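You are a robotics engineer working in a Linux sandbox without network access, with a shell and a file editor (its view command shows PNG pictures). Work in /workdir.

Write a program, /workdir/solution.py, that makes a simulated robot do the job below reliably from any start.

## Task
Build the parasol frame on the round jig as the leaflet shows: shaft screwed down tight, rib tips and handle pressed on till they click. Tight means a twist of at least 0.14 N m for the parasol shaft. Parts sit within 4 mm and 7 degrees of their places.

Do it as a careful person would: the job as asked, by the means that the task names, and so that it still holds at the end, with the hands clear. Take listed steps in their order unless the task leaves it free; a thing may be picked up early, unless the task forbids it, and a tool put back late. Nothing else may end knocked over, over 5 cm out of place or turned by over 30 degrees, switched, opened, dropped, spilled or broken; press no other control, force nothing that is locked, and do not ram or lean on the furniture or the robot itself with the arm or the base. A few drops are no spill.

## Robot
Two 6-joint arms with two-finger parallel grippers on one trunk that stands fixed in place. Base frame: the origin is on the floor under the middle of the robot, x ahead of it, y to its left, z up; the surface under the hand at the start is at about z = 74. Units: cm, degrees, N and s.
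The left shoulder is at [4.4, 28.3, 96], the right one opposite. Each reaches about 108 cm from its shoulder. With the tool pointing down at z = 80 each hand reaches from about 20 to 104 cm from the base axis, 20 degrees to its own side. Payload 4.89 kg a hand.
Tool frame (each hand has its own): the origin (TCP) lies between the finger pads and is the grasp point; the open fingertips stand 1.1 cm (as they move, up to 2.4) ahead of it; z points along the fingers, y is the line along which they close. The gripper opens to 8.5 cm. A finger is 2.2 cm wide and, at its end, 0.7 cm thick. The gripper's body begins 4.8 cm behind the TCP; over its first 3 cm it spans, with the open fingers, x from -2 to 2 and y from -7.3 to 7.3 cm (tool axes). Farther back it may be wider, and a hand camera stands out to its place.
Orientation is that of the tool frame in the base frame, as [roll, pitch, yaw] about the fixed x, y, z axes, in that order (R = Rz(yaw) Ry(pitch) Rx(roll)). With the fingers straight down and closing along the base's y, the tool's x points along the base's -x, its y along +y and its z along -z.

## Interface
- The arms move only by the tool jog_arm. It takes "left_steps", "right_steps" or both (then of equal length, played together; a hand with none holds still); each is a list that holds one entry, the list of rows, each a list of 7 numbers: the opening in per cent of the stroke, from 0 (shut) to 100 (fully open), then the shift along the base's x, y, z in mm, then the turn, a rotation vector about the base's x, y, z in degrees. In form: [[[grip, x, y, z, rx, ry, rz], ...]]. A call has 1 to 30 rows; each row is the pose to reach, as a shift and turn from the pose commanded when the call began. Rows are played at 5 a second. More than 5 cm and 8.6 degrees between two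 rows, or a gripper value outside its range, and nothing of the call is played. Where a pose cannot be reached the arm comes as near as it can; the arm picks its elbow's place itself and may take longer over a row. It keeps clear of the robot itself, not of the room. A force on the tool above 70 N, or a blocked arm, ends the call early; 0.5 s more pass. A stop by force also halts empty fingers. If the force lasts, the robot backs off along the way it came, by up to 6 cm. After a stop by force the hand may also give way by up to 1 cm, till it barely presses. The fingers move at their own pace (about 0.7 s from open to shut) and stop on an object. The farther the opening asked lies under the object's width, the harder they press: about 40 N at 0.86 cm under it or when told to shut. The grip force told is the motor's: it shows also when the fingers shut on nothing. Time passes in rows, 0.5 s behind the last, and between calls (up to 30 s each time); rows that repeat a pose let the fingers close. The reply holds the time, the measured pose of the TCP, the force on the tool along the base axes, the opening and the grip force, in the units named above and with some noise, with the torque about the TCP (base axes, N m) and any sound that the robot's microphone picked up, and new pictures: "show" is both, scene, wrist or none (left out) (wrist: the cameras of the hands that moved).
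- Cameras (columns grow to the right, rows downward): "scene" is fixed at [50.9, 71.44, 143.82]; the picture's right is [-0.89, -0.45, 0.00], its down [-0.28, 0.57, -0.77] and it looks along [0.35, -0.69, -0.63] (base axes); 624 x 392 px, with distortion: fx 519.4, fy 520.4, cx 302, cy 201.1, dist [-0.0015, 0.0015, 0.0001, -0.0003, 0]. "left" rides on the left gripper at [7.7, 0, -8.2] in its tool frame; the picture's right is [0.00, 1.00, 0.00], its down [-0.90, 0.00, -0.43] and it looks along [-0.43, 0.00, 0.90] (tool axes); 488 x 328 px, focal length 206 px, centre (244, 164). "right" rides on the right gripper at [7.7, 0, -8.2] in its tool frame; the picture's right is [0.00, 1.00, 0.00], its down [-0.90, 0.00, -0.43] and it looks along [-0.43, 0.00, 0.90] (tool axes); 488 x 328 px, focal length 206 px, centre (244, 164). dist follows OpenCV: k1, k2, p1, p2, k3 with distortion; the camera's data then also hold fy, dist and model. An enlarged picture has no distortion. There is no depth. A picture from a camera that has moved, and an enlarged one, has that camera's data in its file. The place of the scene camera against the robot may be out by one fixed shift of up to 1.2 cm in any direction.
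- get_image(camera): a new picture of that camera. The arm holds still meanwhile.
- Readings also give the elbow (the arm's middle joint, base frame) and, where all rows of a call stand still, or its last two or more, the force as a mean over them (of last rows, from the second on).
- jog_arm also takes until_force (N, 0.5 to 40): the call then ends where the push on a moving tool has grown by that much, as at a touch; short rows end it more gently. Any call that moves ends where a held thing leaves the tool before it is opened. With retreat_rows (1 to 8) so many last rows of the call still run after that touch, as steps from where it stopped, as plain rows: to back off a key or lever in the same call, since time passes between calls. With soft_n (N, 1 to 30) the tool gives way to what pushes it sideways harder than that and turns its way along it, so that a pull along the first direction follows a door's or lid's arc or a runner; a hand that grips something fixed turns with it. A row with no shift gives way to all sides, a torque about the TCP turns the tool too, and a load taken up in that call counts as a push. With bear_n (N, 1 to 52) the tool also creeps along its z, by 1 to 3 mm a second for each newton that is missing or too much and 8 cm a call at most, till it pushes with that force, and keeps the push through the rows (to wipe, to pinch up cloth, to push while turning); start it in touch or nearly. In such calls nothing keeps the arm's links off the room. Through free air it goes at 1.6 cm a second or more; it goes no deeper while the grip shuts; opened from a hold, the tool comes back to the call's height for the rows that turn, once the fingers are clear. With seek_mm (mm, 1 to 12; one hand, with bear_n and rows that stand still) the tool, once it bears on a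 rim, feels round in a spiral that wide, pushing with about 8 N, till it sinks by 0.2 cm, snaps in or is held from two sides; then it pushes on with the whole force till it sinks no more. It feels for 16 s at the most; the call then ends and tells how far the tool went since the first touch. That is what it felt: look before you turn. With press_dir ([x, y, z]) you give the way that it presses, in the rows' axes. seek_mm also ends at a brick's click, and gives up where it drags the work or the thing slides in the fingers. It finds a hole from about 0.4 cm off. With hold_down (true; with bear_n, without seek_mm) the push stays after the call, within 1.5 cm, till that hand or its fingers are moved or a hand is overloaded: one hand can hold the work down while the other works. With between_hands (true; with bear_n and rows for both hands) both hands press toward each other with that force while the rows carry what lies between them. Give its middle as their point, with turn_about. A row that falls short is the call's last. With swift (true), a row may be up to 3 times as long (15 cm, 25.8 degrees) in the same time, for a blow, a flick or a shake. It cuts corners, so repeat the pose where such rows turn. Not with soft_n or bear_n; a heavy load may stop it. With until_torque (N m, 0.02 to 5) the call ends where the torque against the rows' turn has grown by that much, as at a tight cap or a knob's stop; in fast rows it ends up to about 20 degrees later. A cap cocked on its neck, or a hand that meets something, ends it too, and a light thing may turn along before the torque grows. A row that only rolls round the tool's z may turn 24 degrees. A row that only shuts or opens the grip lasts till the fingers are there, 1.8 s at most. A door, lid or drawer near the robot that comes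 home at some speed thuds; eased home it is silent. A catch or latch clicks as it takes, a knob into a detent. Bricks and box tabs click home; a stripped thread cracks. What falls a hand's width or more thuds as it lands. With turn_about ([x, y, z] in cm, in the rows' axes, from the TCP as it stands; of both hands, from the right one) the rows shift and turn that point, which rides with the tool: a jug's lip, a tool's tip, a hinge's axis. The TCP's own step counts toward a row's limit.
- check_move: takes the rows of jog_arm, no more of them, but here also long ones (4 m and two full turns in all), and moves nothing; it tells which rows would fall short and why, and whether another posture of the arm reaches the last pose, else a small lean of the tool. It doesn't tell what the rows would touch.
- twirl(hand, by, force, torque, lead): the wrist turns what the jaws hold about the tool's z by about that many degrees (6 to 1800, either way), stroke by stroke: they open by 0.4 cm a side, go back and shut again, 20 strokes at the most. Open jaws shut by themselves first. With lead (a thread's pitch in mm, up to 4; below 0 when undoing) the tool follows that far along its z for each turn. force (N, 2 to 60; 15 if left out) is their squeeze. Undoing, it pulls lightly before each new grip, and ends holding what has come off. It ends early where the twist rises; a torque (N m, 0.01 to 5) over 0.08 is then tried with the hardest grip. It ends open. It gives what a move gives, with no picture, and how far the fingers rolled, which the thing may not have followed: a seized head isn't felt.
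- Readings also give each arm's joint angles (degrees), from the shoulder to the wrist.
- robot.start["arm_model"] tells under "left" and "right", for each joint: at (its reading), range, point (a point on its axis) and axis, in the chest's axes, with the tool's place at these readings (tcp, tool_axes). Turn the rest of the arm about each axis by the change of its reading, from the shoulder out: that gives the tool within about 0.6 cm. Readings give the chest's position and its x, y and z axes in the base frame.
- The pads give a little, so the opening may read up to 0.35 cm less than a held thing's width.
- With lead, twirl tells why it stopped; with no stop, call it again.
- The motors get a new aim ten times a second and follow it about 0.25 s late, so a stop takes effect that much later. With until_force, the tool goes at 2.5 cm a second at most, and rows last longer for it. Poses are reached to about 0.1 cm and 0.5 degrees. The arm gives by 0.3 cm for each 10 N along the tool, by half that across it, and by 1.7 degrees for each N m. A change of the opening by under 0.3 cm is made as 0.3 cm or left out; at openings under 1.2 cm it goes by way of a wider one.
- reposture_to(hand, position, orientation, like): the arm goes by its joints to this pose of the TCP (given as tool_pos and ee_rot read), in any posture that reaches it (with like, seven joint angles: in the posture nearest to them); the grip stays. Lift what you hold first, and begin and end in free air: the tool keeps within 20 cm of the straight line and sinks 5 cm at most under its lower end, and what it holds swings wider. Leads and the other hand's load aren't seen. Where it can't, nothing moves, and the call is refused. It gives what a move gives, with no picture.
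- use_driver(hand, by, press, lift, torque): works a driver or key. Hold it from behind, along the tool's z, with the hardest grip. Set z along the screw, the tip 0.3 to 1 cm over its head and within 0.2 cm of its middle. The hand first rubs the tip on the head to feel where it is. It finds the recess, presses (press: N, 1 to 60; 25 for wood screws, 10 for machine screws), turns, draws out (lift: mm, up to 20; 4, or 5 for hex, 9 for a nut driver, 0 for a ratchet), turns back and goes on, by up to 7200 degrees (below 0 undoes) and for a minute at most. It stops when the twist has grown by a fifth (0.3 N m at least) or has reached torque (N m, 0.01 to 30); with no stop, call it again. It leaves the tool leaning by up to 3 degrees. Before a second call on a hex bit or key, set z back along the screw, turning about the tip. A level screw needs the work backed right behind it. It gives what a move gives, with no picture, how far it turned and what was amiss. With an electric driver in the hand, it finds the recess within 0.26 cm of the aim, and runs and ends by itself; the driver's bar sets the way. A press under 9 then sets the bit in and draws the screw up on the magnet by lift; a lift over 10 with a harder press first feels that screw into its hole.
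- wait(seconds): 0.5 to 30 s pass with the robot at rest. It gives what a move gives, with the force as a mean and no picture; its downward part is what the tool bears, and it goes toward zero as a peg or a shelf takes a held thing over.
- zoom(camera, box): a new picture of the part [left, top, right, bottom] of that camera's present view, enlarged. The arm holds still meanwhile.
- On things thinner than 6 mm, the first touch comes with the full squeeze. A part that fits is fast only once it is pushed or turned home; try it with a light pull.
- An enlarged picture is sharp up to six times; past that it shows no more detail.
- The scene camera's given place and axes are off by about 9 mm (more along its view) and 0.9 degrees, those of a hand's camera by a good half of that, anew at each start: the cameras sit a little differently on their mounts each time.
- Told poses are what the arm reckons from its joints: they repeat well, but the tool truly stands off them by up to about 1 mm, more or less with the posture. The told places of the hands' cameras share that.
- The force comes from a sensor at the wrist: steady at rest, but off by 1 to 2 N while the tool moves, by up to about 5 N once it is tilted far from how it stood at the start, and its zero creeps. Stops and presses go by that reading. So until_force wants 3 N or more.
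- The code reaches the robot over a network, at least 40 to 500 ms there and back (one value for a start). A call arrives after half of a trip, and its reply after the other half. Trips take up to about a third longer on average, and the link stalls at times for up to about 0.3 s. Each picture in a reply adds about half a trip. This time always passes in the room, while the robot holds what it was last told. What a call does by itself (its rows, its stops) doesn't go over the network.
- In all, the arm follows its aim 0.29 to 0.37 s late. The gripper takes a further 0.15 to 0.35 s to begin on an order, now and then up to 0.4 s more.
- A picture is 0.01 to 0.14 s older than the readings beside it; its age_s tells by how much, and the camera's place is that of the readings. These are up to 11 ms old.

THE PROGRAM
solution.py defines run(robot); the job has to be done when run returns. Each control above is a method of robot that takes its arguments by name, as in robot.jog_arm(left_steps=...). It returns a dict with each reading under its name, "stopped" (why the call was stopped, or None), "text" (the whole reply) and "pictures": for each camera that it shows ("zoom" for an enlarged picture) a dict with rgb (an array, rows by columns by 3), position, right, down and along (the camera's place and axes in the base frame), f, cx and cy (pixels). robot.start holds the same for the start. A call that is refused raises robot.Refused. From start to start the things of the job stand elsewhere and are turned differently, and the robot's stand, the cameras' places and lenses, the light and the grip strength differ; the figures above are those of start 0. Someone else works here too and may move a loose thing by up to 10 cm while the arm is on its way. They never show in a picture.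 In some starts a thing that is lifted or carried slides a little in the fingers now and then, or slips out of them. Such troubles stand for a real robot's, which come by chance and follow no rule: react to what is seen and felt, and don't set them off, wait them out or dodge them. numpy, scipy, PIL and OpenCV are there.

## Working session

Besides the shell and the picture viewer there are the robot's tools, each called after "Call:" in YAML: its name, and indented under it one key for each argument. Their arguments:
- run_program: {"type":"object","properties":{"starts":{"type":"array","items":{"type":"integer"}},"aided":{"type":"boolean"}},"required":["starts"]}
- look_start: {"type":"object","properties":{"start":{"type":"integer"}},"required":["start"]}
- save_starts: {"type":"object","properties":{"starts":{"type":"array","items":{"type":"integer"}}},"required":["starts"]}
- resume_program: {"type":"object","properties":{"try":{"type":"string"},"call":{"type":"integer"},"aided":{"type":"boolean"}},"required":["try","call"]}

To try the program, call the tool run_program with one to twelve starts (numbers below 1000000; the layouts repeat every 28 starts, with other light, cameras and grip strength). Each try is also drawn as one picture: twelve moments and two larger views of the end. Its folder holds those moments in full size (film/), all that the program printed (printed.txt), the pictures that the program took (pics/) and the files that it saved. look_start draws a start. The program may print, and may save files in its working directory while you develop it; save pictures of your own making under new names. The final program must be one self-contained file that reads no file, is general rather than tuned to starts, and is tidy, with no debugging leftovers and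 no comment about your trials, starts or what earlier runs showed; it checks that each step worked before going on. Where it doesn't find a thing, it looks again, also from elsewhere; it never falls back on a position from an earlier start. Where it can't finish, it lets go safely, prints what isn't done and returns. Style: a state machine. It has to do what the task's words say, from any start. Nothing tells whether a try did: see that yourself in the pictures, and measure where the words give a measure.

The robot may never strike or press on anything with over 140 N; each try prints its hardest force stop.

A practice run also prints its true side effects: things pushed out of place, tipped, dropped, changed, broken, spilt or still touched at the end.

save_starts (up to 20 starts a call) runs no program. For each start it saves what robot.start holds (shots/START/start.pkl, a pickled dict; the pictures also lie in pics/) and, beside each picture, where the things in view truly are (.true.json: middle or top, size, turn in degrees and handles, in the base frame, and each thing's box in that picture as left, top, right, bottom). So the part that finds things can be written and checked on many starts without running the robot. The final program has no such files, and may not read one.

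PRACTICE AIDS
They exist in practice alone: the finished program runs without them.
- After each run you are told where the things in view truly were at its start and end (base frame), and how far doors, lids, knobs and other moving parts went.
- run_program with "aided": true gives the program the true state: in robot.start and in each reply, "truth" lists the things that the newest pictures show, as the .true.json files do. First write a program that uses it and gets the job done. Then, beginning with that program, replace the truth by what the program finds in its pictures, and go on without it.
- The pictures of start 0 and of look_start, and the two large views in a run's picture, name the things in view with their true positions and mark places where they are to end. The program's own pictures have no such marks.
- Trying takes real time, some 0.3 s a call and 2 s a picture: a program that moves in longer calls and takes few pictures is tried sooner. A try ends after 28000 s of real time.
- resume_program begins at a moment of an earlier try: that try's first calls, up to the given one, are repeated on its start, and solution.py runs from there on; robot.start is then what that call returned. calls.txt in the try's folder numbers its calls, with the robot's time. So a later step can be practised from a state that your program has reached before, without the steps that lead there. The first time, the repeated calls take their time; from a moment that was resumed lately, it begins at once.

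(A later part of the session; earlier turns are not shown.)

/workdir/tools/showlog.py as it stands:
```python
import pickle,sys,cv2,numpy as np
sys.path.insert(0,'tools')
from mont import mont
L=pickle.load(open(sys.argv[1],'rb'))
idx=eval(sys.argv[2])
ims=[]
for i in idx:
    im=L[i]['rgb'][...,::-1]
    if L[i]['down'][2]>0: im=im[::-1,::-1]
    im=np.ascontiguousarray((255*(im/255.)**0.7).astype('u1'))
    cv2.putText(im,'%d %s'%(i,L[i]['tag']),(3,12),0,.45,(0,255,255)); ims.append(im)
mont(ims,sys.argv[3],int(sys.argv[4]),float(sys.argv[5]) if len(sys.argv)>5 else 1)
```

View /workdir/tmp/m.png

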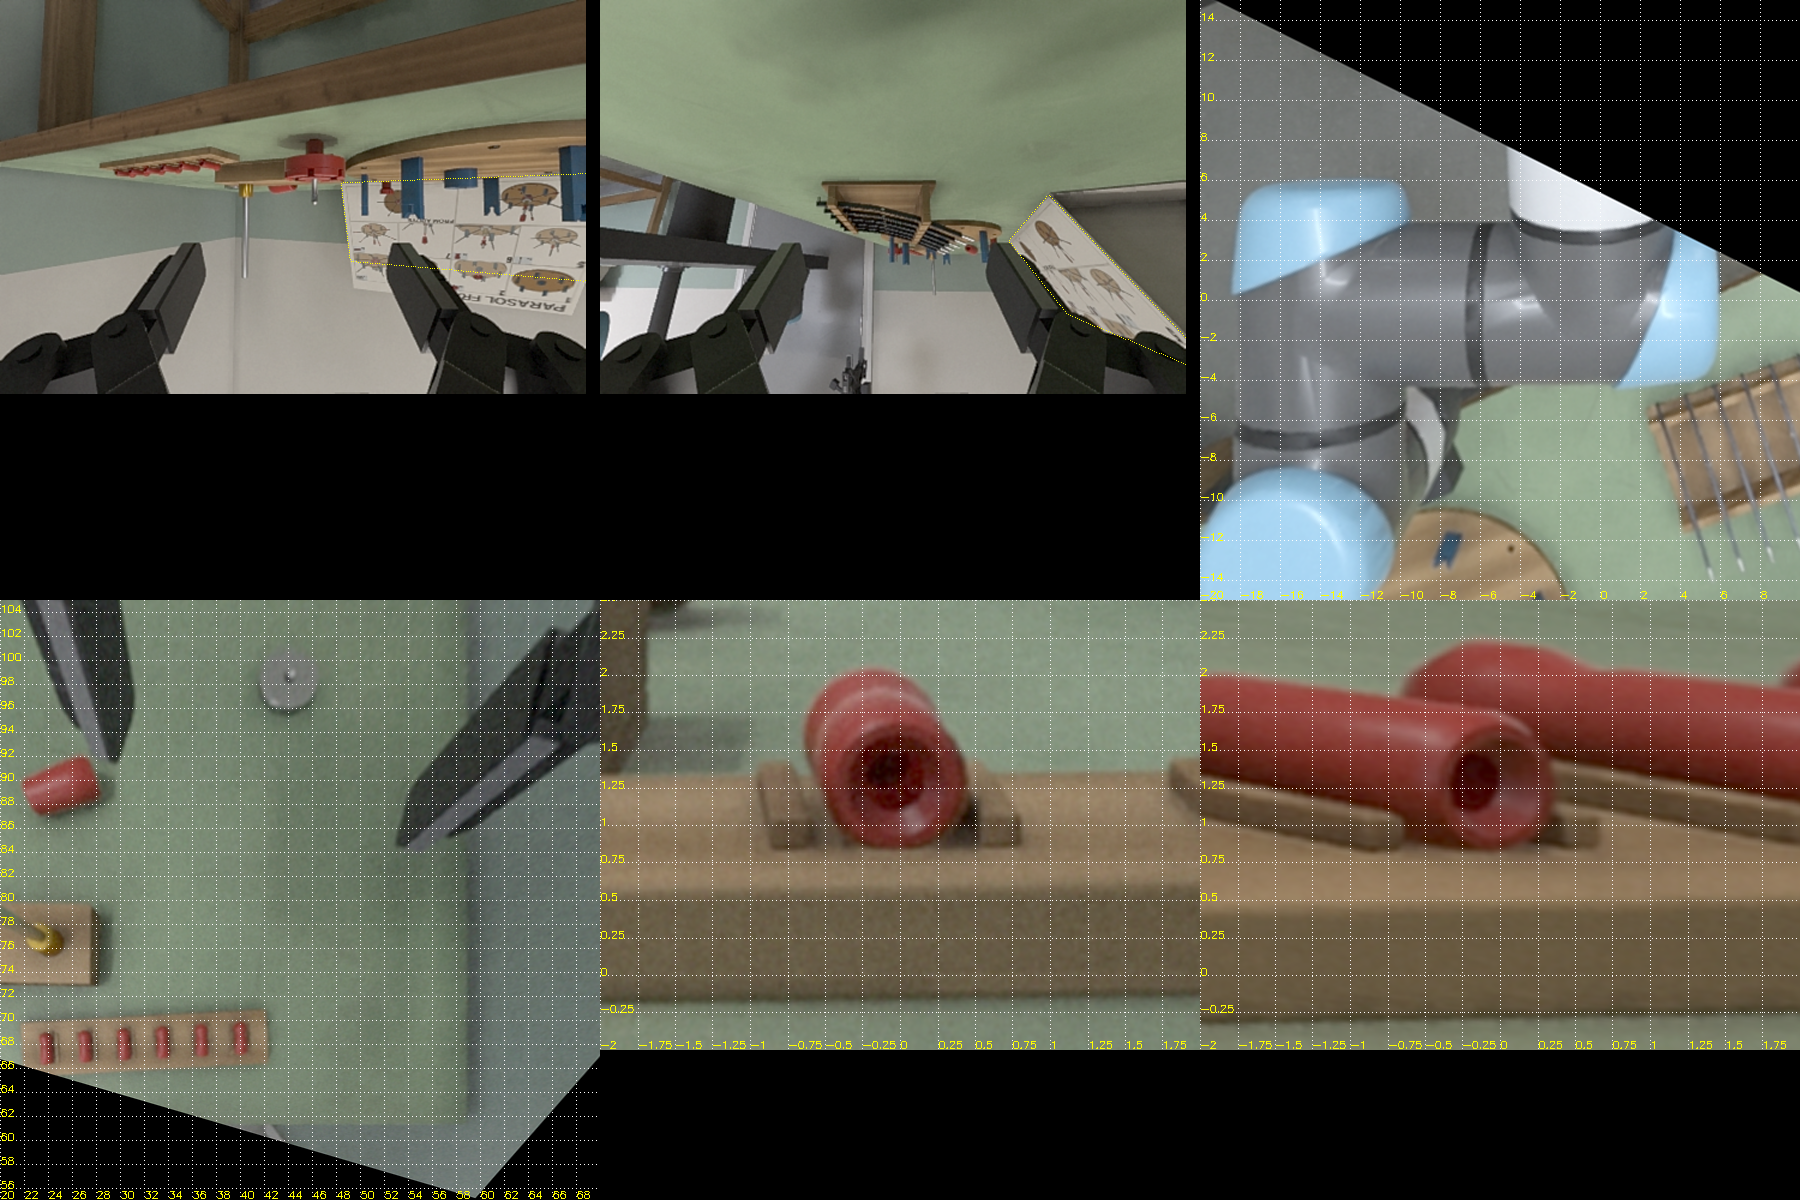

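```bash
cd /workdir && ls -la . dev tools src runs && cat dev/kin0.py && cat dev/base0.py
```

```text
.:
total 48
drwxr-xr-x 10 agent agent 4096 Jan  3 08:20 .
drwxr-xr-x 22 root  root  4096 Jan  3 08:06 ..
drwxr-xr-x  2 agent agent 4096 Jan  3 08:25 dev
drwxr-xr-x  2 agent agent 4096 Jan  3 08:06 pics
drwxr-xr-x 10 agent agent 4096 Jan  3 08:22 runs
drwxr-xr-x 16 agent agent 4096 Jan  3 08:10 shots
-rw-r--r--  1 agent agent 5284 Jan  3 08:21 solution.py
drwxr-xr-x  2 agent agent 4096 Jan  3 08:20 src
drwxr-xr-x  3 agent agent 4096 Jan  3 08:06 start0
drwxr-xr-x  2 agent agent 4096 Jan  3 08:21 tmp
drwxr-xr-x  2 agent agent 4096 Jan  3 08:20 tools

dev:
total 48
drwxr-xr-x  2 agent agent 4096 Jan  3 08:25 .
drwxr-xr-x 10 agent agent 4096 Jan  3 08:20 ..
-rw-r--r--  1 agent agent 2309 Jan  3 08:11 base0.py
-rw-r--r--  1 agent agent 1698 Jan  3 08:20 cal0.py
-rw-r--r--  1 agent agent 1767 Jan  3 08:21 cal1.py
-rw-r--r--  1 agent agent 2211 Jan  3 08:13 kin0.py
-rw-r--r--  1 agent agent 1975 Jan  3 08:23 meas.py
-rw-r--r--  1 agent agent  735 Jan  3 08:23 meas2.py
-rw-r--r--  1 agent agent 1270 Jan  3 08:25 meas3.py
-rw-r--r--  1 agent agent 1862 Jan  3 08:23 rot.py
-rw-r--r--  1 agent agent 5131 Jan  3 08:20 vis0.py

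runs:
total 40
drwxr-xr-x 10 agent agent 4096 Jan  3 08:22 .
drwxr-xr-x 10 agent agent 4096 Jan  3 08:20 ..
drwxr-xr-x  4 agent agent 4096 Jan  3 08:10 002_start0
drwxr-xr-x  4 agent agent 4096 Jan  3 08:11 003_start0
drwxr-xr-x  4 agent agent 4096 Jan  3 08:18 004_start0
drwxr-xr-x  4 agent agent 4096 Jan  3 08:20 005_start0
drwxr-xr-x  4 agent agent 4096 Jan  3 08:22 006_start0
drwxr-xr-x  4 agent agent 4096 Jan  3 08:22 006_start1
drwxr-xr-x  4 agent agent 4096 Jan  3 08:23 006_start2
drwxr-xr-x  4 agent agent 4096 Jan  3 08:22 006_start8

src:
total 8
drwxr-xr-x  2 agent agent 4096 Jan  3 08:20 .
drwxr-xr-x 10 agent agent 4096 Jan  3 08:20 ..

tools:
total 20
drwxr-xr-x  2 agent agent 4096 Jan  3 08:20 .
drwxr-xr-x 10 agent agent 4096 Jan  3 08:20 ..
-rw-r--r--  1 agent agent  827 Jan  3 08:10 mont.py
-rw-r--r--  1 agent agent 1090 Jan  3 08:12 ortho.py
-rw-r--r--  1 agent agent  468 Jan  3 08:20 showlog.py
A2,A3,D4,D5,D6=42.5,39.2,13.4,10.0,24.2
LO=np.array([-170,-95,2,-66,-170,-175.]); HI=np.array([170,112,164,273,170,175.])
def fk(s,q):
    q=np.radians(q); B=np.array([6,-42.*s,96]); ps=s*q[0]
    r=np.array([np.cos(ps),np.sin(ps),0]); n=np.array([-r[1],r[0],0]); Z=np.array([0,0,1.])
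    d=lambda a:r*np.sin(a)+Z*np.cos(a)
    a=q[1]+q[2]-q[3]+np.pi/2; e=d(a); m=d(a+np.pi/2)
    z=m*np.sin(q[4])+s*n*np.cos(q[4]); x=-e*np.cos(q[5])-np.cross(z,e)*np.sin(s*q[5])
    return B+A2*d(q[1])+A3*d(q[1]+q[2])+s*D4*n+D5*e+D6*z, np.stack([x,np.cross(z,x),z],1)
def ik(s,p,R):
    z=R[:,2]; W=p-D6*z-np.array([6,-42.*s,96]); ps=np.arctan2(W[1],W[0])-s*np.arcsin(D4/np.hypot(W[0],W[1]))
    r=np.array([np.cos(ps),np.sin(ps),0]); n=np.array([-r[1],r[0],0])
    q5=np.arccos(s*z@n); m=(z-(z@n)*n)/np.sin(q5); e=np.cross(m,n); V=W-D5*e
    u,v=V@r,V[2]; c=(u*u+v*v-A2**2-A3**2)/(2*A2*A3)
    if abs(c)>1: return None
    q3=np.arccos(c); q2=np.arctan2(u,v)-np.arctan2(A3*np.sin(q3),A2+A3*c)
    q4=q2+q3+np.pi/2-np.arctan2(e@r,e[2]); q6=s*np.arctan2(-R[:,0]@np.cross(z,e),-R[:,0]@e)
    q=np.degrees([s*ps,q2,q3,q4,q5,q6])
    return q if (q>LO+3).all() and (q<HI-3).all() else None
def goj(a,q,grip=None):
    s=1 if a.side=='right' else -1
    if grip is not None: a.grip=grip
    q0=np.array(a.last[a.side+'_joint angles'])[[0,1,3,4,5,6]]
    P=[fk(s,q0+(q-q0)*t) for t in np.linspace(0,1,200)]
    K=[]; p0,R0=P[0]
    for i,(p,R) in enumerate(P):
        if i==199 or np.linalg.norm(p-p0)>3.5 or Rot.from_matrix(R@R0.T).magnitude()>np.radians(6.3): K.append((p,R)); p0,R0=p,R
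    for i in range(0,len(K),30):
        a.jog([[a.grip,*(10*(p-a.p)),*Rot.from_matrix(R@a.R.T).as_rotvec(degrees=True)] for p,R in K[i:i+30]])
    a.last=a.r.wait(seconds=0.6)
    a.tell()
CAM=np.array([[0,1,0],[-.9024,0,-.4307],[-.4307,0,.9024]]).T
def view(target,dist,az,pitch,roll):
    C=rz(az)@ry(-pitch)@np.array([[0,1,0],[1,0,0],[0,0,-1.]]).T@rz(roll)
    R=Rot.from_matrix(C@CAM.T).as_matrix()
    return np.array(target)-dist*C[:,2]-R@[7.7,0,-8.2],R
def keep(a,r,tag):
    pic=list(r['pictures'].values())[0]
    LOG.append(dict(pic,tag=tag,side=a.side,read={k:v for k,v in a.last.items() if k not in('pictures','text','truth')}))
import numpy as np, cv2, pickle, json
from scipy.spatial.transform import Rotation as Rot
def rz(a): return Rot.from_euler('z',a,degrees=True).as_matrix()
def ry(a): return Rot.from_euler('y',a,degrees=True).as_matrix()
def rx(a): return Rot.from_euler('x',a,degrees=True).as_matrix()
DOWN=np.diag([-1.,1,-1])
LOG=[]
class Arm:
    def __init__(s,robot,side):
        s.r=robot; s.side=side; s.last=robot.start; s.grip=min(100,robot.start[side+'_gripper_width']/8.5*100)
    @property
    def p(s): return np.array(s.last[s.side+'_tool_pos'],float)
    @property
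    def R(s): return Rot.from_euler('xyz',s.last[s.side+'_ee_rot'],degrees=True).as_matrix()
    def jog(s,rows,**k):
        s.last=s.r.jog_arm(**{s.side+'_steps':[[[float(x) for x in r] for r in rows]]},**k); return s.last
    def go(s,p=None,R=None,grip=None,step=4.0,ang=8.0,**k):
        if grip is not None: s.grip=grip
        p=s.p if p is None else np.array(p,float); R=s.R if R is None else R
        while True:
            d=p-s.p; w=Rot.from_matrix(R@s.R.T).as_rotvec(degrees=True)
            n=max(1,int(np.ceil(max(np.linalg.norm(d)/step,np.linalg.norm(w)/ang))))
            rows=[[s.grip,*(10*d*i/n),*(w*i/n)] for i in range(1,min(n,30)+1)]
            r=s.jog(rows,**k)
            if n<=30 or r['stopped']: break
        s.tell(); return r
    def tell(s):
        l=s.last; d=s.side
        print(d,l['t'],l[d+'_tool_pos'],l[d+'_ee_rot'],'F',l[d+'_wrist_force'],'M',l[d+'_moment'],'w',l[d+'_gripper_width'],l[d+'_grip_force'],'q',l[d+'_joint angles'],l['stopped'])
    def campose(s):
        R=s.R; return s.p+R@[7.7,0,-8.2], R@np.array([[0,1,0],[-.9024,0,-.4307],[-.4307,0,.9024]]).T
    def aim(s,target,dist,yaw,pitch,**k):
        # camera looks at target; pitch = angle of view from straight down
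        R=rz(yaw)@ry(25.5-pitch)@DOWN
        al=R@[-.4307,0,.9024]
        c=np.array(target,float)-dist*al
        return s.go(c-R@[7.7,0,-8.2],R,**k)
    def pic(s):
        return s.r.get_image(camera=s.side)
    def zoom(s,target,mag):
        c,C=s.campose(); v=C.T@(np.array(target,float)-c)
        u,w=244+206*v[0]/v[2],164+206*v[1]/v[2]
        hw,hh=244/mag,164/mag
        u=np.clip(u,hw,488-hw); w=np.clip(w,hh,328-hh)
        return s.r.zoom(camera=s.side,box=[int(round(x)) for x in (u-hw,w-hh,u+hw,w+hh)])
```

```bash
cd /workdir && cat dev/vis0.py && cat dev/cal0.py dev/cal1.py && cat tools/mont.py
```

```text
import numpy as np, cv2, pickle
from scipy.spatial.transform import Rotation as Rot
from scipy.optimize import least_squares
CAMR=Rot.from_matrix(np.array([[0,1,0],[-.9024,0,-.4309],[-.4309,0,.9024]]).T).as_matrix()
def T(p=(0,0,0),R=np.eye(3)):
    M=np.eye(4); M[:3,:3]=R; M[:3,3]=p; return M
def twist(x): return T(x[:3],Rot.from_rotvec(x[3:6],degrees=True).as_matrix())
def app(M,P): return np.asarray(P)@M[:3,:3].T+M[:3,3]
def rz(a): return Rot.from_euler('z',a,degrees=True).as_matrix()
def ry(a): return Rot.from_euler('y',a,degrees=True).as_matrix()
inv=np.linalg.inv
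class View:
    def __init__(s,pic):
        s.rgb=pic['rgb'].astype('f4'); s.f=pic['f']; s.c=np.array([pic['cx'],pic['cy']])-0.5
        s.told=T(pic['position'],Rot.from_matrix(np.stack([pic['right'],pic['down'],pic['along']],1)).as_matrix())
        s.pose=s.told; s.pic=pic
    def pix(s,V): return s.c+s.f*V[...,:2]/np.maximum(V[...,2:],0.5)
    def proj(s,P): return s.pix(app(inv(s.pose),P))
    def ray(s,uv): return s.pose[:3,:3]@np.r_[(np.array(uv)-s.c)/s.f,1]
def ring(r,z,n=48):
    a=np.arange(n)*2*np.pi/n; return np.stack([r*np.cos(a),r*np.sin(a),np.full(n,z)],1)
def lathe(prof,n=48): return [np.vstack([ring(*prof[i],n),ring(*prof[i+1],n)]) for i in range(len(prof)-1)]
def box(x,y,z): return np.array([[a,b,c] for a in x for b in y for c in z],float)
def ramp(x,a,b): return np.clip((x-a)/(b-a),0,1)
def red(c): return ramp((c[...,0]+4)/(np.maximum(c[...,1],c[...,2])+4),1.45,1.95)
def blue(c): return ramp((c[...,2]+4)/(c[...,0]+4),1.1,1.6)*ramp((c[...,2]+4)/(c[...,1]+4),.95,1.15)
def wood(c): return ramp((c[...,0]+4)/(c[...,1]+4),.95,1.25)*(1-red(c))
def green(c): return ramp((c[...,1]+4)/(np.maximum(c[...,0],c[...,2])+4),1.0,1.15)
def dark(c): return 1-ramp(c.max(-1),35,80)
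def outline(uv,groups,spacing,hide=()):
    hulls=[g[cv2.convexHull(uv[g].astype('f4'),returnPoints=False)[:,0]] for g in groups]
    I,J,F,N,K=[],[],[],[],[]; planes=[]
    for k,h in enumerate(hulls):
        j=np.roll(h,-1); e=uv[j]-uv[h]; l=np.linalg.norm(e,axis=1)+1e-9; n=np.stack([e[:,1],-e[:,0]],1)/l[:,None]
        planes.append((n,(n*uv[h]).sum(1)))
        cum=np.r_[0,np.cumsum(l)]; t=np.arange(spacing/2,min(cum[-1],20000),spacing); m=np.searchsorted(cum,t)-1
        I.append(h[m]);J.append(j[m]);F.append((t-cum[m])/l[m]);N.append(n[m]);K.append(np.full(len(m),k))
    I,J,F,N,K=map(np.concatenate,(I,J,F,N,K)); F=F[:,None]
    P=uv[I]*(1-F)+uv[J]*F+1.5*N; ok=np.ones(len(P),bool)
    for n,d in planes: ok&=(P@n.T-d).max(1)>0
    return I[ok],J[ok],F[ok],N[ok],K[ok]
def search(v,P,N,reach,inside,outside=None):
    t=np.arange(-reach-3,reach+3.01,.5); G=(P[:,None]+t[None,:,None]*N[:,None]).astype('f4')
    prof=cv2.remap(v.rgb,G[...,0],G[...,1],cv2.INTER_LINEAR,borderMode=cv2.BORDER_REPLICATE)
    a=inside(prof); b=1-a if outside is None else outside(prof)
    g=np.linalg.norm(prof[:,8:-4]-prof[:,4:-8],axis=2)
    cl=(a[:,2:-10]*b[:,10:-2])
    k=(cl*(g+20)*(1-.5*np.abs(t[6:-6])/reach)).argmax(1); r=np.arange(len(P)); q=cl[r,k]
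    W=prof[r[:,None],k[:,None]+np.arange(13)]
    ci,co=W[:,:2].mean(1),W[:,-2:].mean(1); d=ci-co
    al=np.clip(((W-co[:,None])*d[:,None]).sum(2)/((d*d).sum(1)[:,None]+1e-6),-.2,1.2)
    off=t[k]-.25+.5*al.sum(1)
    E=P+off[:,None]*N; h,w=v.rgb.shape[:2]
    ok=(q>.5)&(E[:,0]>3)&(E[:,0]<w-4)&(E[:,1]>3)&(E[:,1]<h-4)
    return E,ok
def fit(place,groups,cls,x,views,reaches,sig=None,spacing=3,info=None):
    x0=x=np.array(x,float)
    for reach in reaches:
        M=[]
        for v in views:
            V=place(x,v); I,J,F,N,K=outline(v.pix(V),groups,spacing) if not isinstance(cls,list) else (None,)*5
            parts=[(groups,cls)] if not isinstance(cls,list) else list(zip(groups,cls))
            m=[]
            for g,c in parts:
                I,J,F,N,K=outline(v.pix(V),g,spacing)
                if not len(I): continue
                E,ok=search(v,v.pix(V[I]*(1-F)+V[J]*F),N,reach*getattr(v,'mag',1),*c)
                m.append([a[ok] for a in (I,J,F,N,E)])
            M.append([np.concatenate(a) for a in zip(*m)])
        def res(x,split=False):
            out=[]
            for v,(I,J,F,N,E) in zip(views,M):
                V=place(x,v); out.append(((v.pix(V[I]*(1-F)+V[J]*F)-E)*N).sum(1))
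            if split: return out
            if sig is not None: out.append((x-x0)/sig*.3)
            return np.concatenate(out)
        x=least_squares(res,x,loss='cauchy',f_scale=max(.5,reach/4),max_nfev=15,x_scale='jac').x
    if info is not None: info['M']=M; info['res']=res(x,True)
    return x
def pack(solids):
    n=np.cumsum([0]+[len(s) for s in solids]); return np.vstack(solids),[np.arange(n[i],n[i+1]) for i in range(len(solids))]
def draw(v,V,groups,E=None,s=2):
    im=cv2.resize((255*(v.rgb[...,::-1]/255)**.7).astype('u1'),None,fx=s,fy=s,interpolation=cv2.INTER_CUBIC)
    uv=v.pix(V); I,J,F,N,K=outline(uv,groups,2)
    for p in uv[I]*(1-F)+uv[J]*F: cv2.circle(im,tuple(np.round((p+.5)*s-.5).astype(int).tolist()),0,(0,255,255))
    if E is not None:
        for p in E: cv2.circle(im,tuple(np.round((p+.5)*s-.5).astype(int).tolist()),0,(255,255,0))
    return im
import sys; sys.path[:0]=['dev','tools']
from vis0 import *
from mont import mont
np.set_printoptions(precision=3,suppress=True,linewidth=170)
L=pickle.load(open('runs/004_start0/log.pkl','rb'))
for side in('right','left'):
    Ms=[inv(T(l['read'][side+'_tool_pos'],Rot.from_euler('xyz',l['read'][side+'_ee_rot'],degrees=True).as_matrix()))@View(l).told for l in L if l['side']==side]
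    print(np.mean(Ms,0)[:3],np.std(Ms,0)[:3,3])
def jig(d):
    rp,hp,rh,hh,rf,tf,wf,hf=d
    S=lathe([(rp,0),(rp,hp)],120)+lathe([(rh,hp),(rh,hh)])
    for k in range(6):
        M=T(R=rz(30+60*k)); X=(rf-tf,rf+tf)
        S.append(app(M,box(X,(-wf,wf),(hp,hf-1.35))))
        for s in(-1,1): S.append(app(M,np.vstack([box(X,(s*.25,s*wf),(hf-1.35,hf-.65)),box(X,(s*.65,s*wf),(hf,))])))
    return pack(S)
d0=np.array([13.3,1.2,1.6,3.4,10.9,.4,1.0,7.2]); V0,G=jig(d0)
groups=[G[:1],G[1:]]; cls=[(wood,green),(blue,None)]
out={}
for side in('right','left'):
    vs=[View(l) for l in L if l['side']==side]
    for v in vs: v.mag=1 if v.f<300 else 3
    full=vs[::2]
    pl=lambda x,v:app(inv(v.told@twist(x[4:10]))@T(x[:3],rz(x[3])),V0)
    x=fit(pl,groups,cls,[82,0,74,0]+[0]*6,full,[12,6,3],spacing=5)
    print(side,x)
    cache={}
    def pl(x,v):
        k=tuple(x[10:])
        if k not in cache: cache[k]=jig(k)[0]
        return app(inv(v.told@twist(x[4:10]))@T(x[:3],rz(x[3])),cache[k])
    info={}
    x=fit(pl,groups,cls,np.r_[x,d0],vs,[4,2,2],spacing=4,info=info)
    print(side,x); print(np.array([np.median(np.abs(r)) for r in info['res']]))
    out[side]=x
    mont([draw(vs[i],pl(x,vs[i]),G[1:],info['M'][i][4]) for i in(4,5,24,25)],'tmp/m_%s.png'%side,2)
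pickle.dump(out,open('tmp/cal0.pkl','wb'))
import sys; sys.path[:0]=['dev','tools']
from vis0 import *
from mont import mont
np.set_printoptions(precision=3,suppress=True,linewidth=190)
L=pickle.load(open('runs/004_start0/log.pkl','rb'))
L2=pickle.load(open('runs/005_start0/log.pkl','rb'))
def jig(d):
    rp,hp,rh,hh,rf,tf,wf,hf=d
    S=lathe([(rp,0),(rp,hp)],120)+lathe([(rh,hp),(rh,hh)])
    for k in range(6):
        M=T(R=rz(30+60*k)); X=(rf-tf,rf+tf)
        S.append(app(M,box(X,(-wf,wf),(hp,hf-1.35))))
        for s in(-1,1): S.append(app(M,np.vstack([box(X,(s*.25,s*wf),(hf-1.35,hf-.65)),box(X,(s*.65,s*wf),(hf,))])))
    return pack(S)
V0,G=jig([13.3,1.2,1.6,3.4,10.9,.4,1.0,7.2])
groups=[G[:1],G[1:]]; cls=[(wood,green),(blue,None)]
c0=pickle.load(open('tmp/cal0.pkl','rb')); out={}
for side in('right','left'):
    vs=[View(l) for l in L if l['side']==side]
    if side=='left': vs+=[View(L2[i]) for i in(17,18,19,20,22,23,30)]
    for v in vs: v.mag=1 if v.f<300 else 3
    for name,s3 in(('f+k+c',[1,1,1,1]),('f+k',[1,1,1e-4,1e-4]),('f',[1,1e-4,1e-4,1e-4]),('f+c',[1,1e-4,1,1])):
        cache={}
        def pl(x,v):
            k=tuple(x[10:18])
            if k not in cache: cache[k]=jig(k)[0]
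            V=app(inv(v.told@twist(x[4:10]))@T(x[:3],rz(x[3])),cache[k])
            r2=np.minimum((V[:,:2]**2).sum(1)/V[:,2]**2,3)
            V[:,:2]*=(1+x[18]/100+x[19]/100*r2)[:,None]
            V[:,:2]+=x[20:22]/205.9*V[:,2:]
            return V
        info={}
        x=fit(pl,groups,cls,np.r_[c0[side],0,0,0,0],vs,[4,2,2],spacing=4,info=info,sig=np.r_[[10]*18,np.array(s3)*10])
        print(side,name,x,np.mean([np.median(np.abs(r)) for r in info['res'][:48:2]]),np.mean([np.median(np.abs(r)) for r in info['res'][1:48:2]]))
    out[side]=x
pickle.dump(out,open('tmp/cal1.pkl','wb'))
import sys, cv2, numpy as np
def mont(files, out, cols=3, scale=1.0, label=True):
    ims=[cv2.imread(f) if isinstance(f,str) else f for f in files]
    ims=[cv2.resize(i,None,fx=scale,fy=scale,interpolation=cv2.INTER_CUBIC if scale>1 else cv2.INTER_AREA) for i in ims]
    h=max(i.shape[0] for i in ims); w=max(i.shape[1] for i in ims)
    rows=(len(ims)+cols-1)//cols
    M=np.zeros((rows*h,cols*w,3),np.uint8)
    for k,i in enumerate(ims):
        r,c=divmod(k,cols)
        M[r*h:r*h+i.shape[0],c*w:c*w+i.shape[1]]=i
        if label and isinstance(files[k],str):
            p=files[k].split('/')
            cv2.putText(M,(p[-3] if len(p)>2 else '')+'/'+p[-1][:-4],(c*w+3,r*h+12),0,0.4,(0,255,255),1)
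    cv2.imwrite(out,M)
if __name__=='__main__':
    mont(sys.argv[4:],sys.argv[1],int(sys.argv[2]),float(sys.argv[3]))
```

View /workdir/start0/pics/000_scene.png

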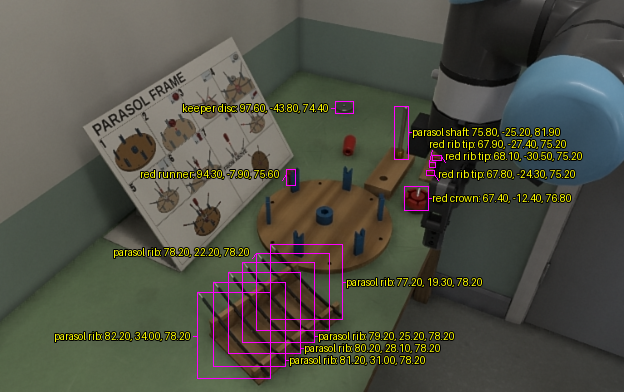

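```bash
cd /workdir && python3 - <<'E'
import json,glob,pickle
for s in range(14):
    seen={}
    for f in glob.glob(f'shots/{s}/pics/*.true.json'):
        d=json.load(open(f))
        items=d if isinstance(d,list) else d.get('things',d)
        for t in items:
            seen[(t['name'],tuple(t.get('centre',t.get('top',[0]))))]=t
    out={}
    for (n,c),t in seen.items(): out.setdefault(n.replace('parasol ','').replace('red ',''),[]).append((round(c[0]),round(c[1]),round(t.get('yaw',0) or 0)))
    print(s,' '.join(f"{k}:{sorted(v,key=lambda a:a[1])[0]}"+(f"..{sorted(v,key=lambda a:a[1])[-1]}" if len(v)>1 else '') for k,v in sorted(out.items())))
E
python3 tools/showlog.py runs/006_start0/log.pkl "[0,1,2,3,4,5]" tmp/m.png 3; python3 -c "
import pickle
L=pickle.load(open('/workdir/runs/006_start0/log.pkl','rb'));print([(i,l['tag'],l['side']) for i,l in enumerate(L)])
L=pickle.load(open('/workdir/runs/005_start0/log.pkl','rb'));print([(i,l['tag'],l['side']) for i,l in enumerate(L)])"
```

```text
0 crown:(67, -12, -132) keeper disc:(98, -44, -157) rib:(77, 19, -19)..(82, 34, -19) rib tip:(69, -40, -87)..(68, -24, -87) runner:(94, -8, 33) shaft:(76, -25, -91)
1 crown:(77, -29, 161) keeper disc:(66, -53, -8) rib:(87, 25, 0)..(87, 41, 0) rib tip:(66, -46, -98)..(68, -30, -98) runner:(84, -19, 24) shaft:(93, -42, -78)
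2 crown:(72, -26, 68) keeper disc:(90, -28, 21) rib:(85, 18, 23)..(79, 32, 23) rib tip:(77, -52, -74)..(73, -38, -74) runner:(86, -56, -154) shaft:(97, -46, -109)
3 crown:(95, -44, 74) keeper disc:(77, -22, -76) rib:(84, 28, 1)..(84, 44, 1) rib tip:(68, -41, -92)..(69, -25, -92) runner:(90, -14, 58) shaft:(82, -40, -69)
4 crown:(77, -16, -26) keeper disc:(96, -53, -15) rib:(86, 16, -29)..(93, 30, -29) rib tip:(84, -42, -82)..(81, -27, -82) runner:(74, -52, 167) shaft:(101, -40, -93)
5 crown:(72, -56, -95) keeper disc:(85, -30, -158) rib:(74, 11, 9)..(72, 26, 9) rib tip:(71, -46, -87)..(70, -31, -87) runner:(92, -23, -44) shaft:(86, -51, -62)
6 crown:(93, -26, -13) keeper disc:(95, -53, 68) rib:(79, 15, 16)..(74, 30, 16) rib tip:(73, -52, -81)..(71, -37, -81) runner:(82, -26, -66) shaft:(102, -44, -67)
7 crown:(94, -42, -54) keeper disc:(76, -15, 126) rib:(88, 22, 16)..(84, 37, 16) rib tip:(73, -42, -87)..(72, -26, -87) runner:(71, 2, 41) shaft:(102, -28, -127)
8 crown:(82, -22, -141) keeper disc:(77, -12, -13) rib:(84, 27, -16)..(88, 42, -16) rib tip:(72, -44, -93)..(73, -29, -93) runner:(90, -37, -123) shaft:(93, -26, -83)
9 crown:(84, -46, 4) keeper disc:(95, -17, -92) rib:(92, 28, -22)..(97, 42, -22) rib tip:(74, -42, -98)..(76, -26, -98) runner:(74, -12, 90) shaft:(86, -32, -97)
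10 crown:(72, -58, 110) keeper disc:(75, -48, -108) rib:(88, 19, 24)..(82, 34, 24) rib tip:(85, -56, -91)..(86, -40, -91) runner:(102, -49, 91) shaft:(106, -36, -60)
11 crown:(91, -31, 86) keeper disc:(94, -60, -85) rib:(82, 16, -5)..(83, 31, -5) rib tip:(72, -50, -119)..(80, -37, -119) runner:(88, -38, -101) shaft:(106, -50, -80)
12 crown:(68, -22, -10) keeper disc:(80, -21, 78) rib:(87, 21, -31)..(95, 34, -31) rib tip:(66, -47, -91)..(67, -32, -91) runner:(83, -58, -138) shaft:(89, -37, -90)
13 crown:(92, -30, 100) keeper disc:(80, -25, 106) rib:(82, 18, -4)..(83, 34, -4) rib tip:(72, -42, -90)..(72, -27, -90) runner:(88, -23, -121) shaft:(102, -26, -121)
[(0, 'rot', 'right'), (1, 'rot', 'right'), (2, 'rot', 'right'), (3, 'rot', 'right'), (4, 'z', 'right'), (5, 'z', 'right'), (6, 'z', 'right'), (7, 'fing', 'right'), (8, 'fing', 'right'), (9, 'fing', 'right'), (10, 'rot', 'left'), (11, 'rot', 'left'), (12, 'rot', 'left'), (13, 'rot', 'left'), (14, 'z', 'left'), (15, 'z', 'left'), (16, 'z', 'left'), (17, 'fing', 'left'), (18, 'fing', 'left'), (19, 'fing', 'left')]
[(0, 'arm', 'left'), (1, 'side', 'left'), (2, 'sidez', 'left'), (3, 'back', 'left'), (4, 'backz', 'left'), (5, 'back60', 'left'), (6, 'back60z', 'left'), (7, 'back30', 'left'), (8, 'back30z', 'left'), (9, 'back12', 'left'), (10, 'back12z', 'left'), (11, 'back0', 'left'), (12, 'back0z', 'left'), (13, 'front', 'left'), (14, 'frontz', 'left'), (15, 'side0', 'left'), (16, 'side0z', 'left'), (17, 'forkA', 'left'), (18, 'hub', 'left'), (19, 'forkC', 'left'), (20, 'runner', 'left'), (21, 'crown', 'left'), (22, 'forkB', 'left'), (23, 'runner', 'left'), (24, 'crown', 'left'), (25, 'keeper', 'left'), (26, 'handle', 'left'), (27, 'nut', 'left'), (28, 'top', 'left'), (29, 'tip', 'left'), (30, 'wall', 'left'), (31, 'rack',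 'left'), (32, 'rib', 'left'), (33, 'rib', 'left'), (34, 'rib', 'left'), (35, 'rib', 'left'), (36, 'rib', 'left'), (37, 'rib', 'left'), (38, 'rib', 'left'), (39, 'rib', 'left'), (40, 'leaf', 'left'), (41, 'fing', 'left'), (42, 'fing', 'left'), (43, 'fing', 'left'), (44, 'fing', 'left'), (45, 'fing', 'left'), (46, 'fing', 'left'), (47, 'fing', 'left'), (48, 'fing', 'left'), (49, 'fing', 'left'), (50, 'fing', 'left'), (51, 'fing', 'left'), (52, 'fing', 'left'), (53, 'over', 'right'), (54, 'runner', 'right'), (55, 'keeper', 'right'), (56, 'handle', 'right'), (57, 'nut', 'right'), (58, 'over', 'right'), (59, 'runner', 'right'), (60, 'keeper', 'right'), (61, 'handle', 'right'), (62, 'nut', 'right'), (63, 'over', 'right'), (64, 'runner', 'right'), (65, 'keeper', 'right'), (66, 'handle', 'right'), (67, 'nut', 'right')]
```

View /workdir/tmp/m.png

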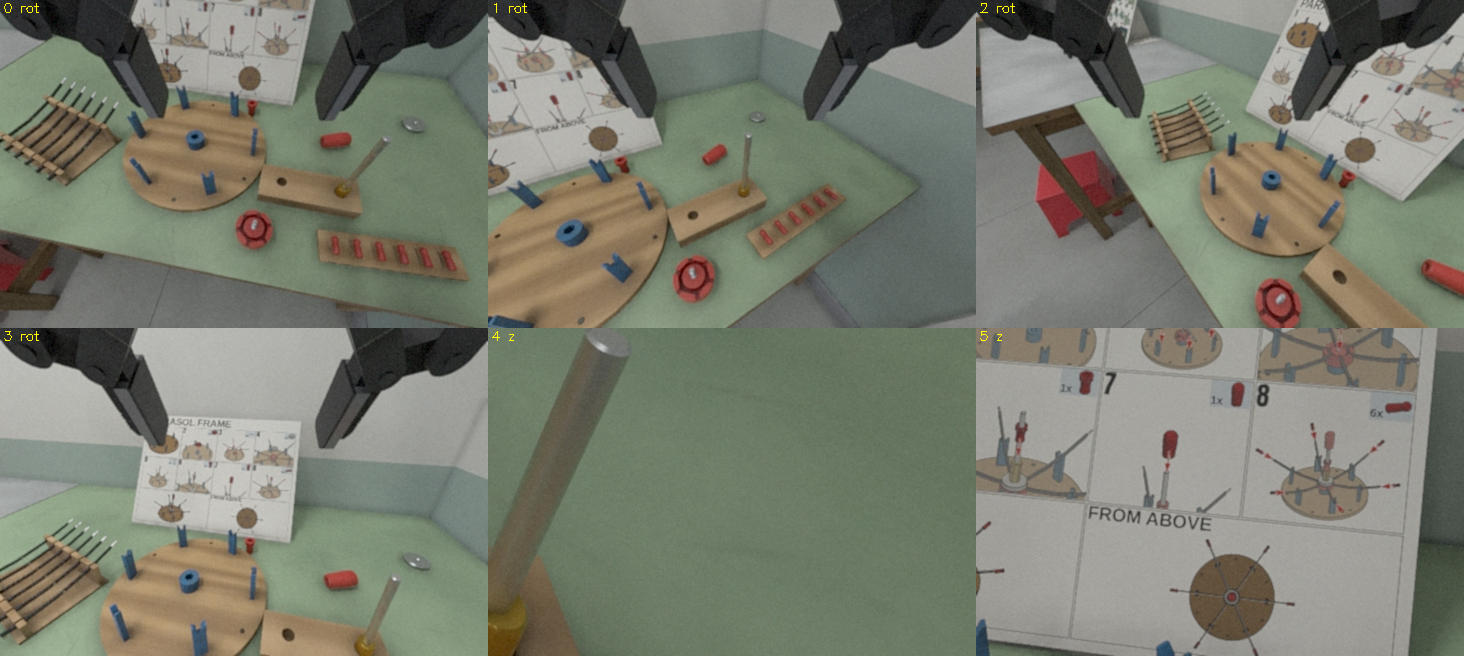

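```bash
cd /workdir && python3 tools/showlog.py runs/005_start0/log.pkl "[40,21,25,26,27,29,31,33,1]" tmp/m.png 3; ls runs/002_start0/pics runs/003_start0/pics | head -60; cat tools/showlog.py
```

```text
runs/002_start0/pics:
000_left.json
000_left.png
000_right.json
000_right.png
000_scene.json
000_scene.png
001_zoom.json
001_zoom.png
002_zoom.json
002_zoom.png
003_zoom.json
003_zoom.png
004_zoom.json
004_zoom.png
005_zoom.json
005_zoom.png
006_zoom.json
006_zoom.png
007_zoom.json
007_zoom.png
008_zoom.json
008_zoom.png
009_zoom.json
009_zoom.png
010_zoom.json
010_zoom.png
011_zoom.json
011_zoom.png
012_zoom.json
012_zoom.png

runs/003_start0/pics:
000_left.json
000_left.png
000_right.json
000_right.png
000_scene.json
000_scene.png
003_right.json
003_right.png
004_zoom.json
004_zoom.png
008_zoom.json
008_zoom.png
011_zoom.json
011_zoom.png
015_right.json
015_right.png
016_zoom.json
016_zoom.png
019_right.json
019_right.png
022_right.json
022_right.png
023_zoom.json
023_zoom.png
028_left.json
028_left.png
029_zoom.json
import pickle,sys,cv2,numpy as np
sys.path.insert(0,'tools')
from mont import mont
L=pickle.load(open(sys.argv[1],'rb'))
idx=eval(sys.argv[2])
ims=[]
for i in idx:
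    im=L[i]['rgb'][...,::-1]
    if L[i]['down'][2]>0: im=im[::-1,::-1]
    im=np.ascontiguousarray((255*(im/255.)**0.7).astype('u1'))
    cv2.putText(im,'%d %s'%(i,L[i]['tag']),(3,12),0,.45,(0,255,255)); ims.append(im)
mont(ims,sys.argv[3],int(sys.argv[4]),float(sys.argv[5]) if len(sys.argv)>5 else 1)
```

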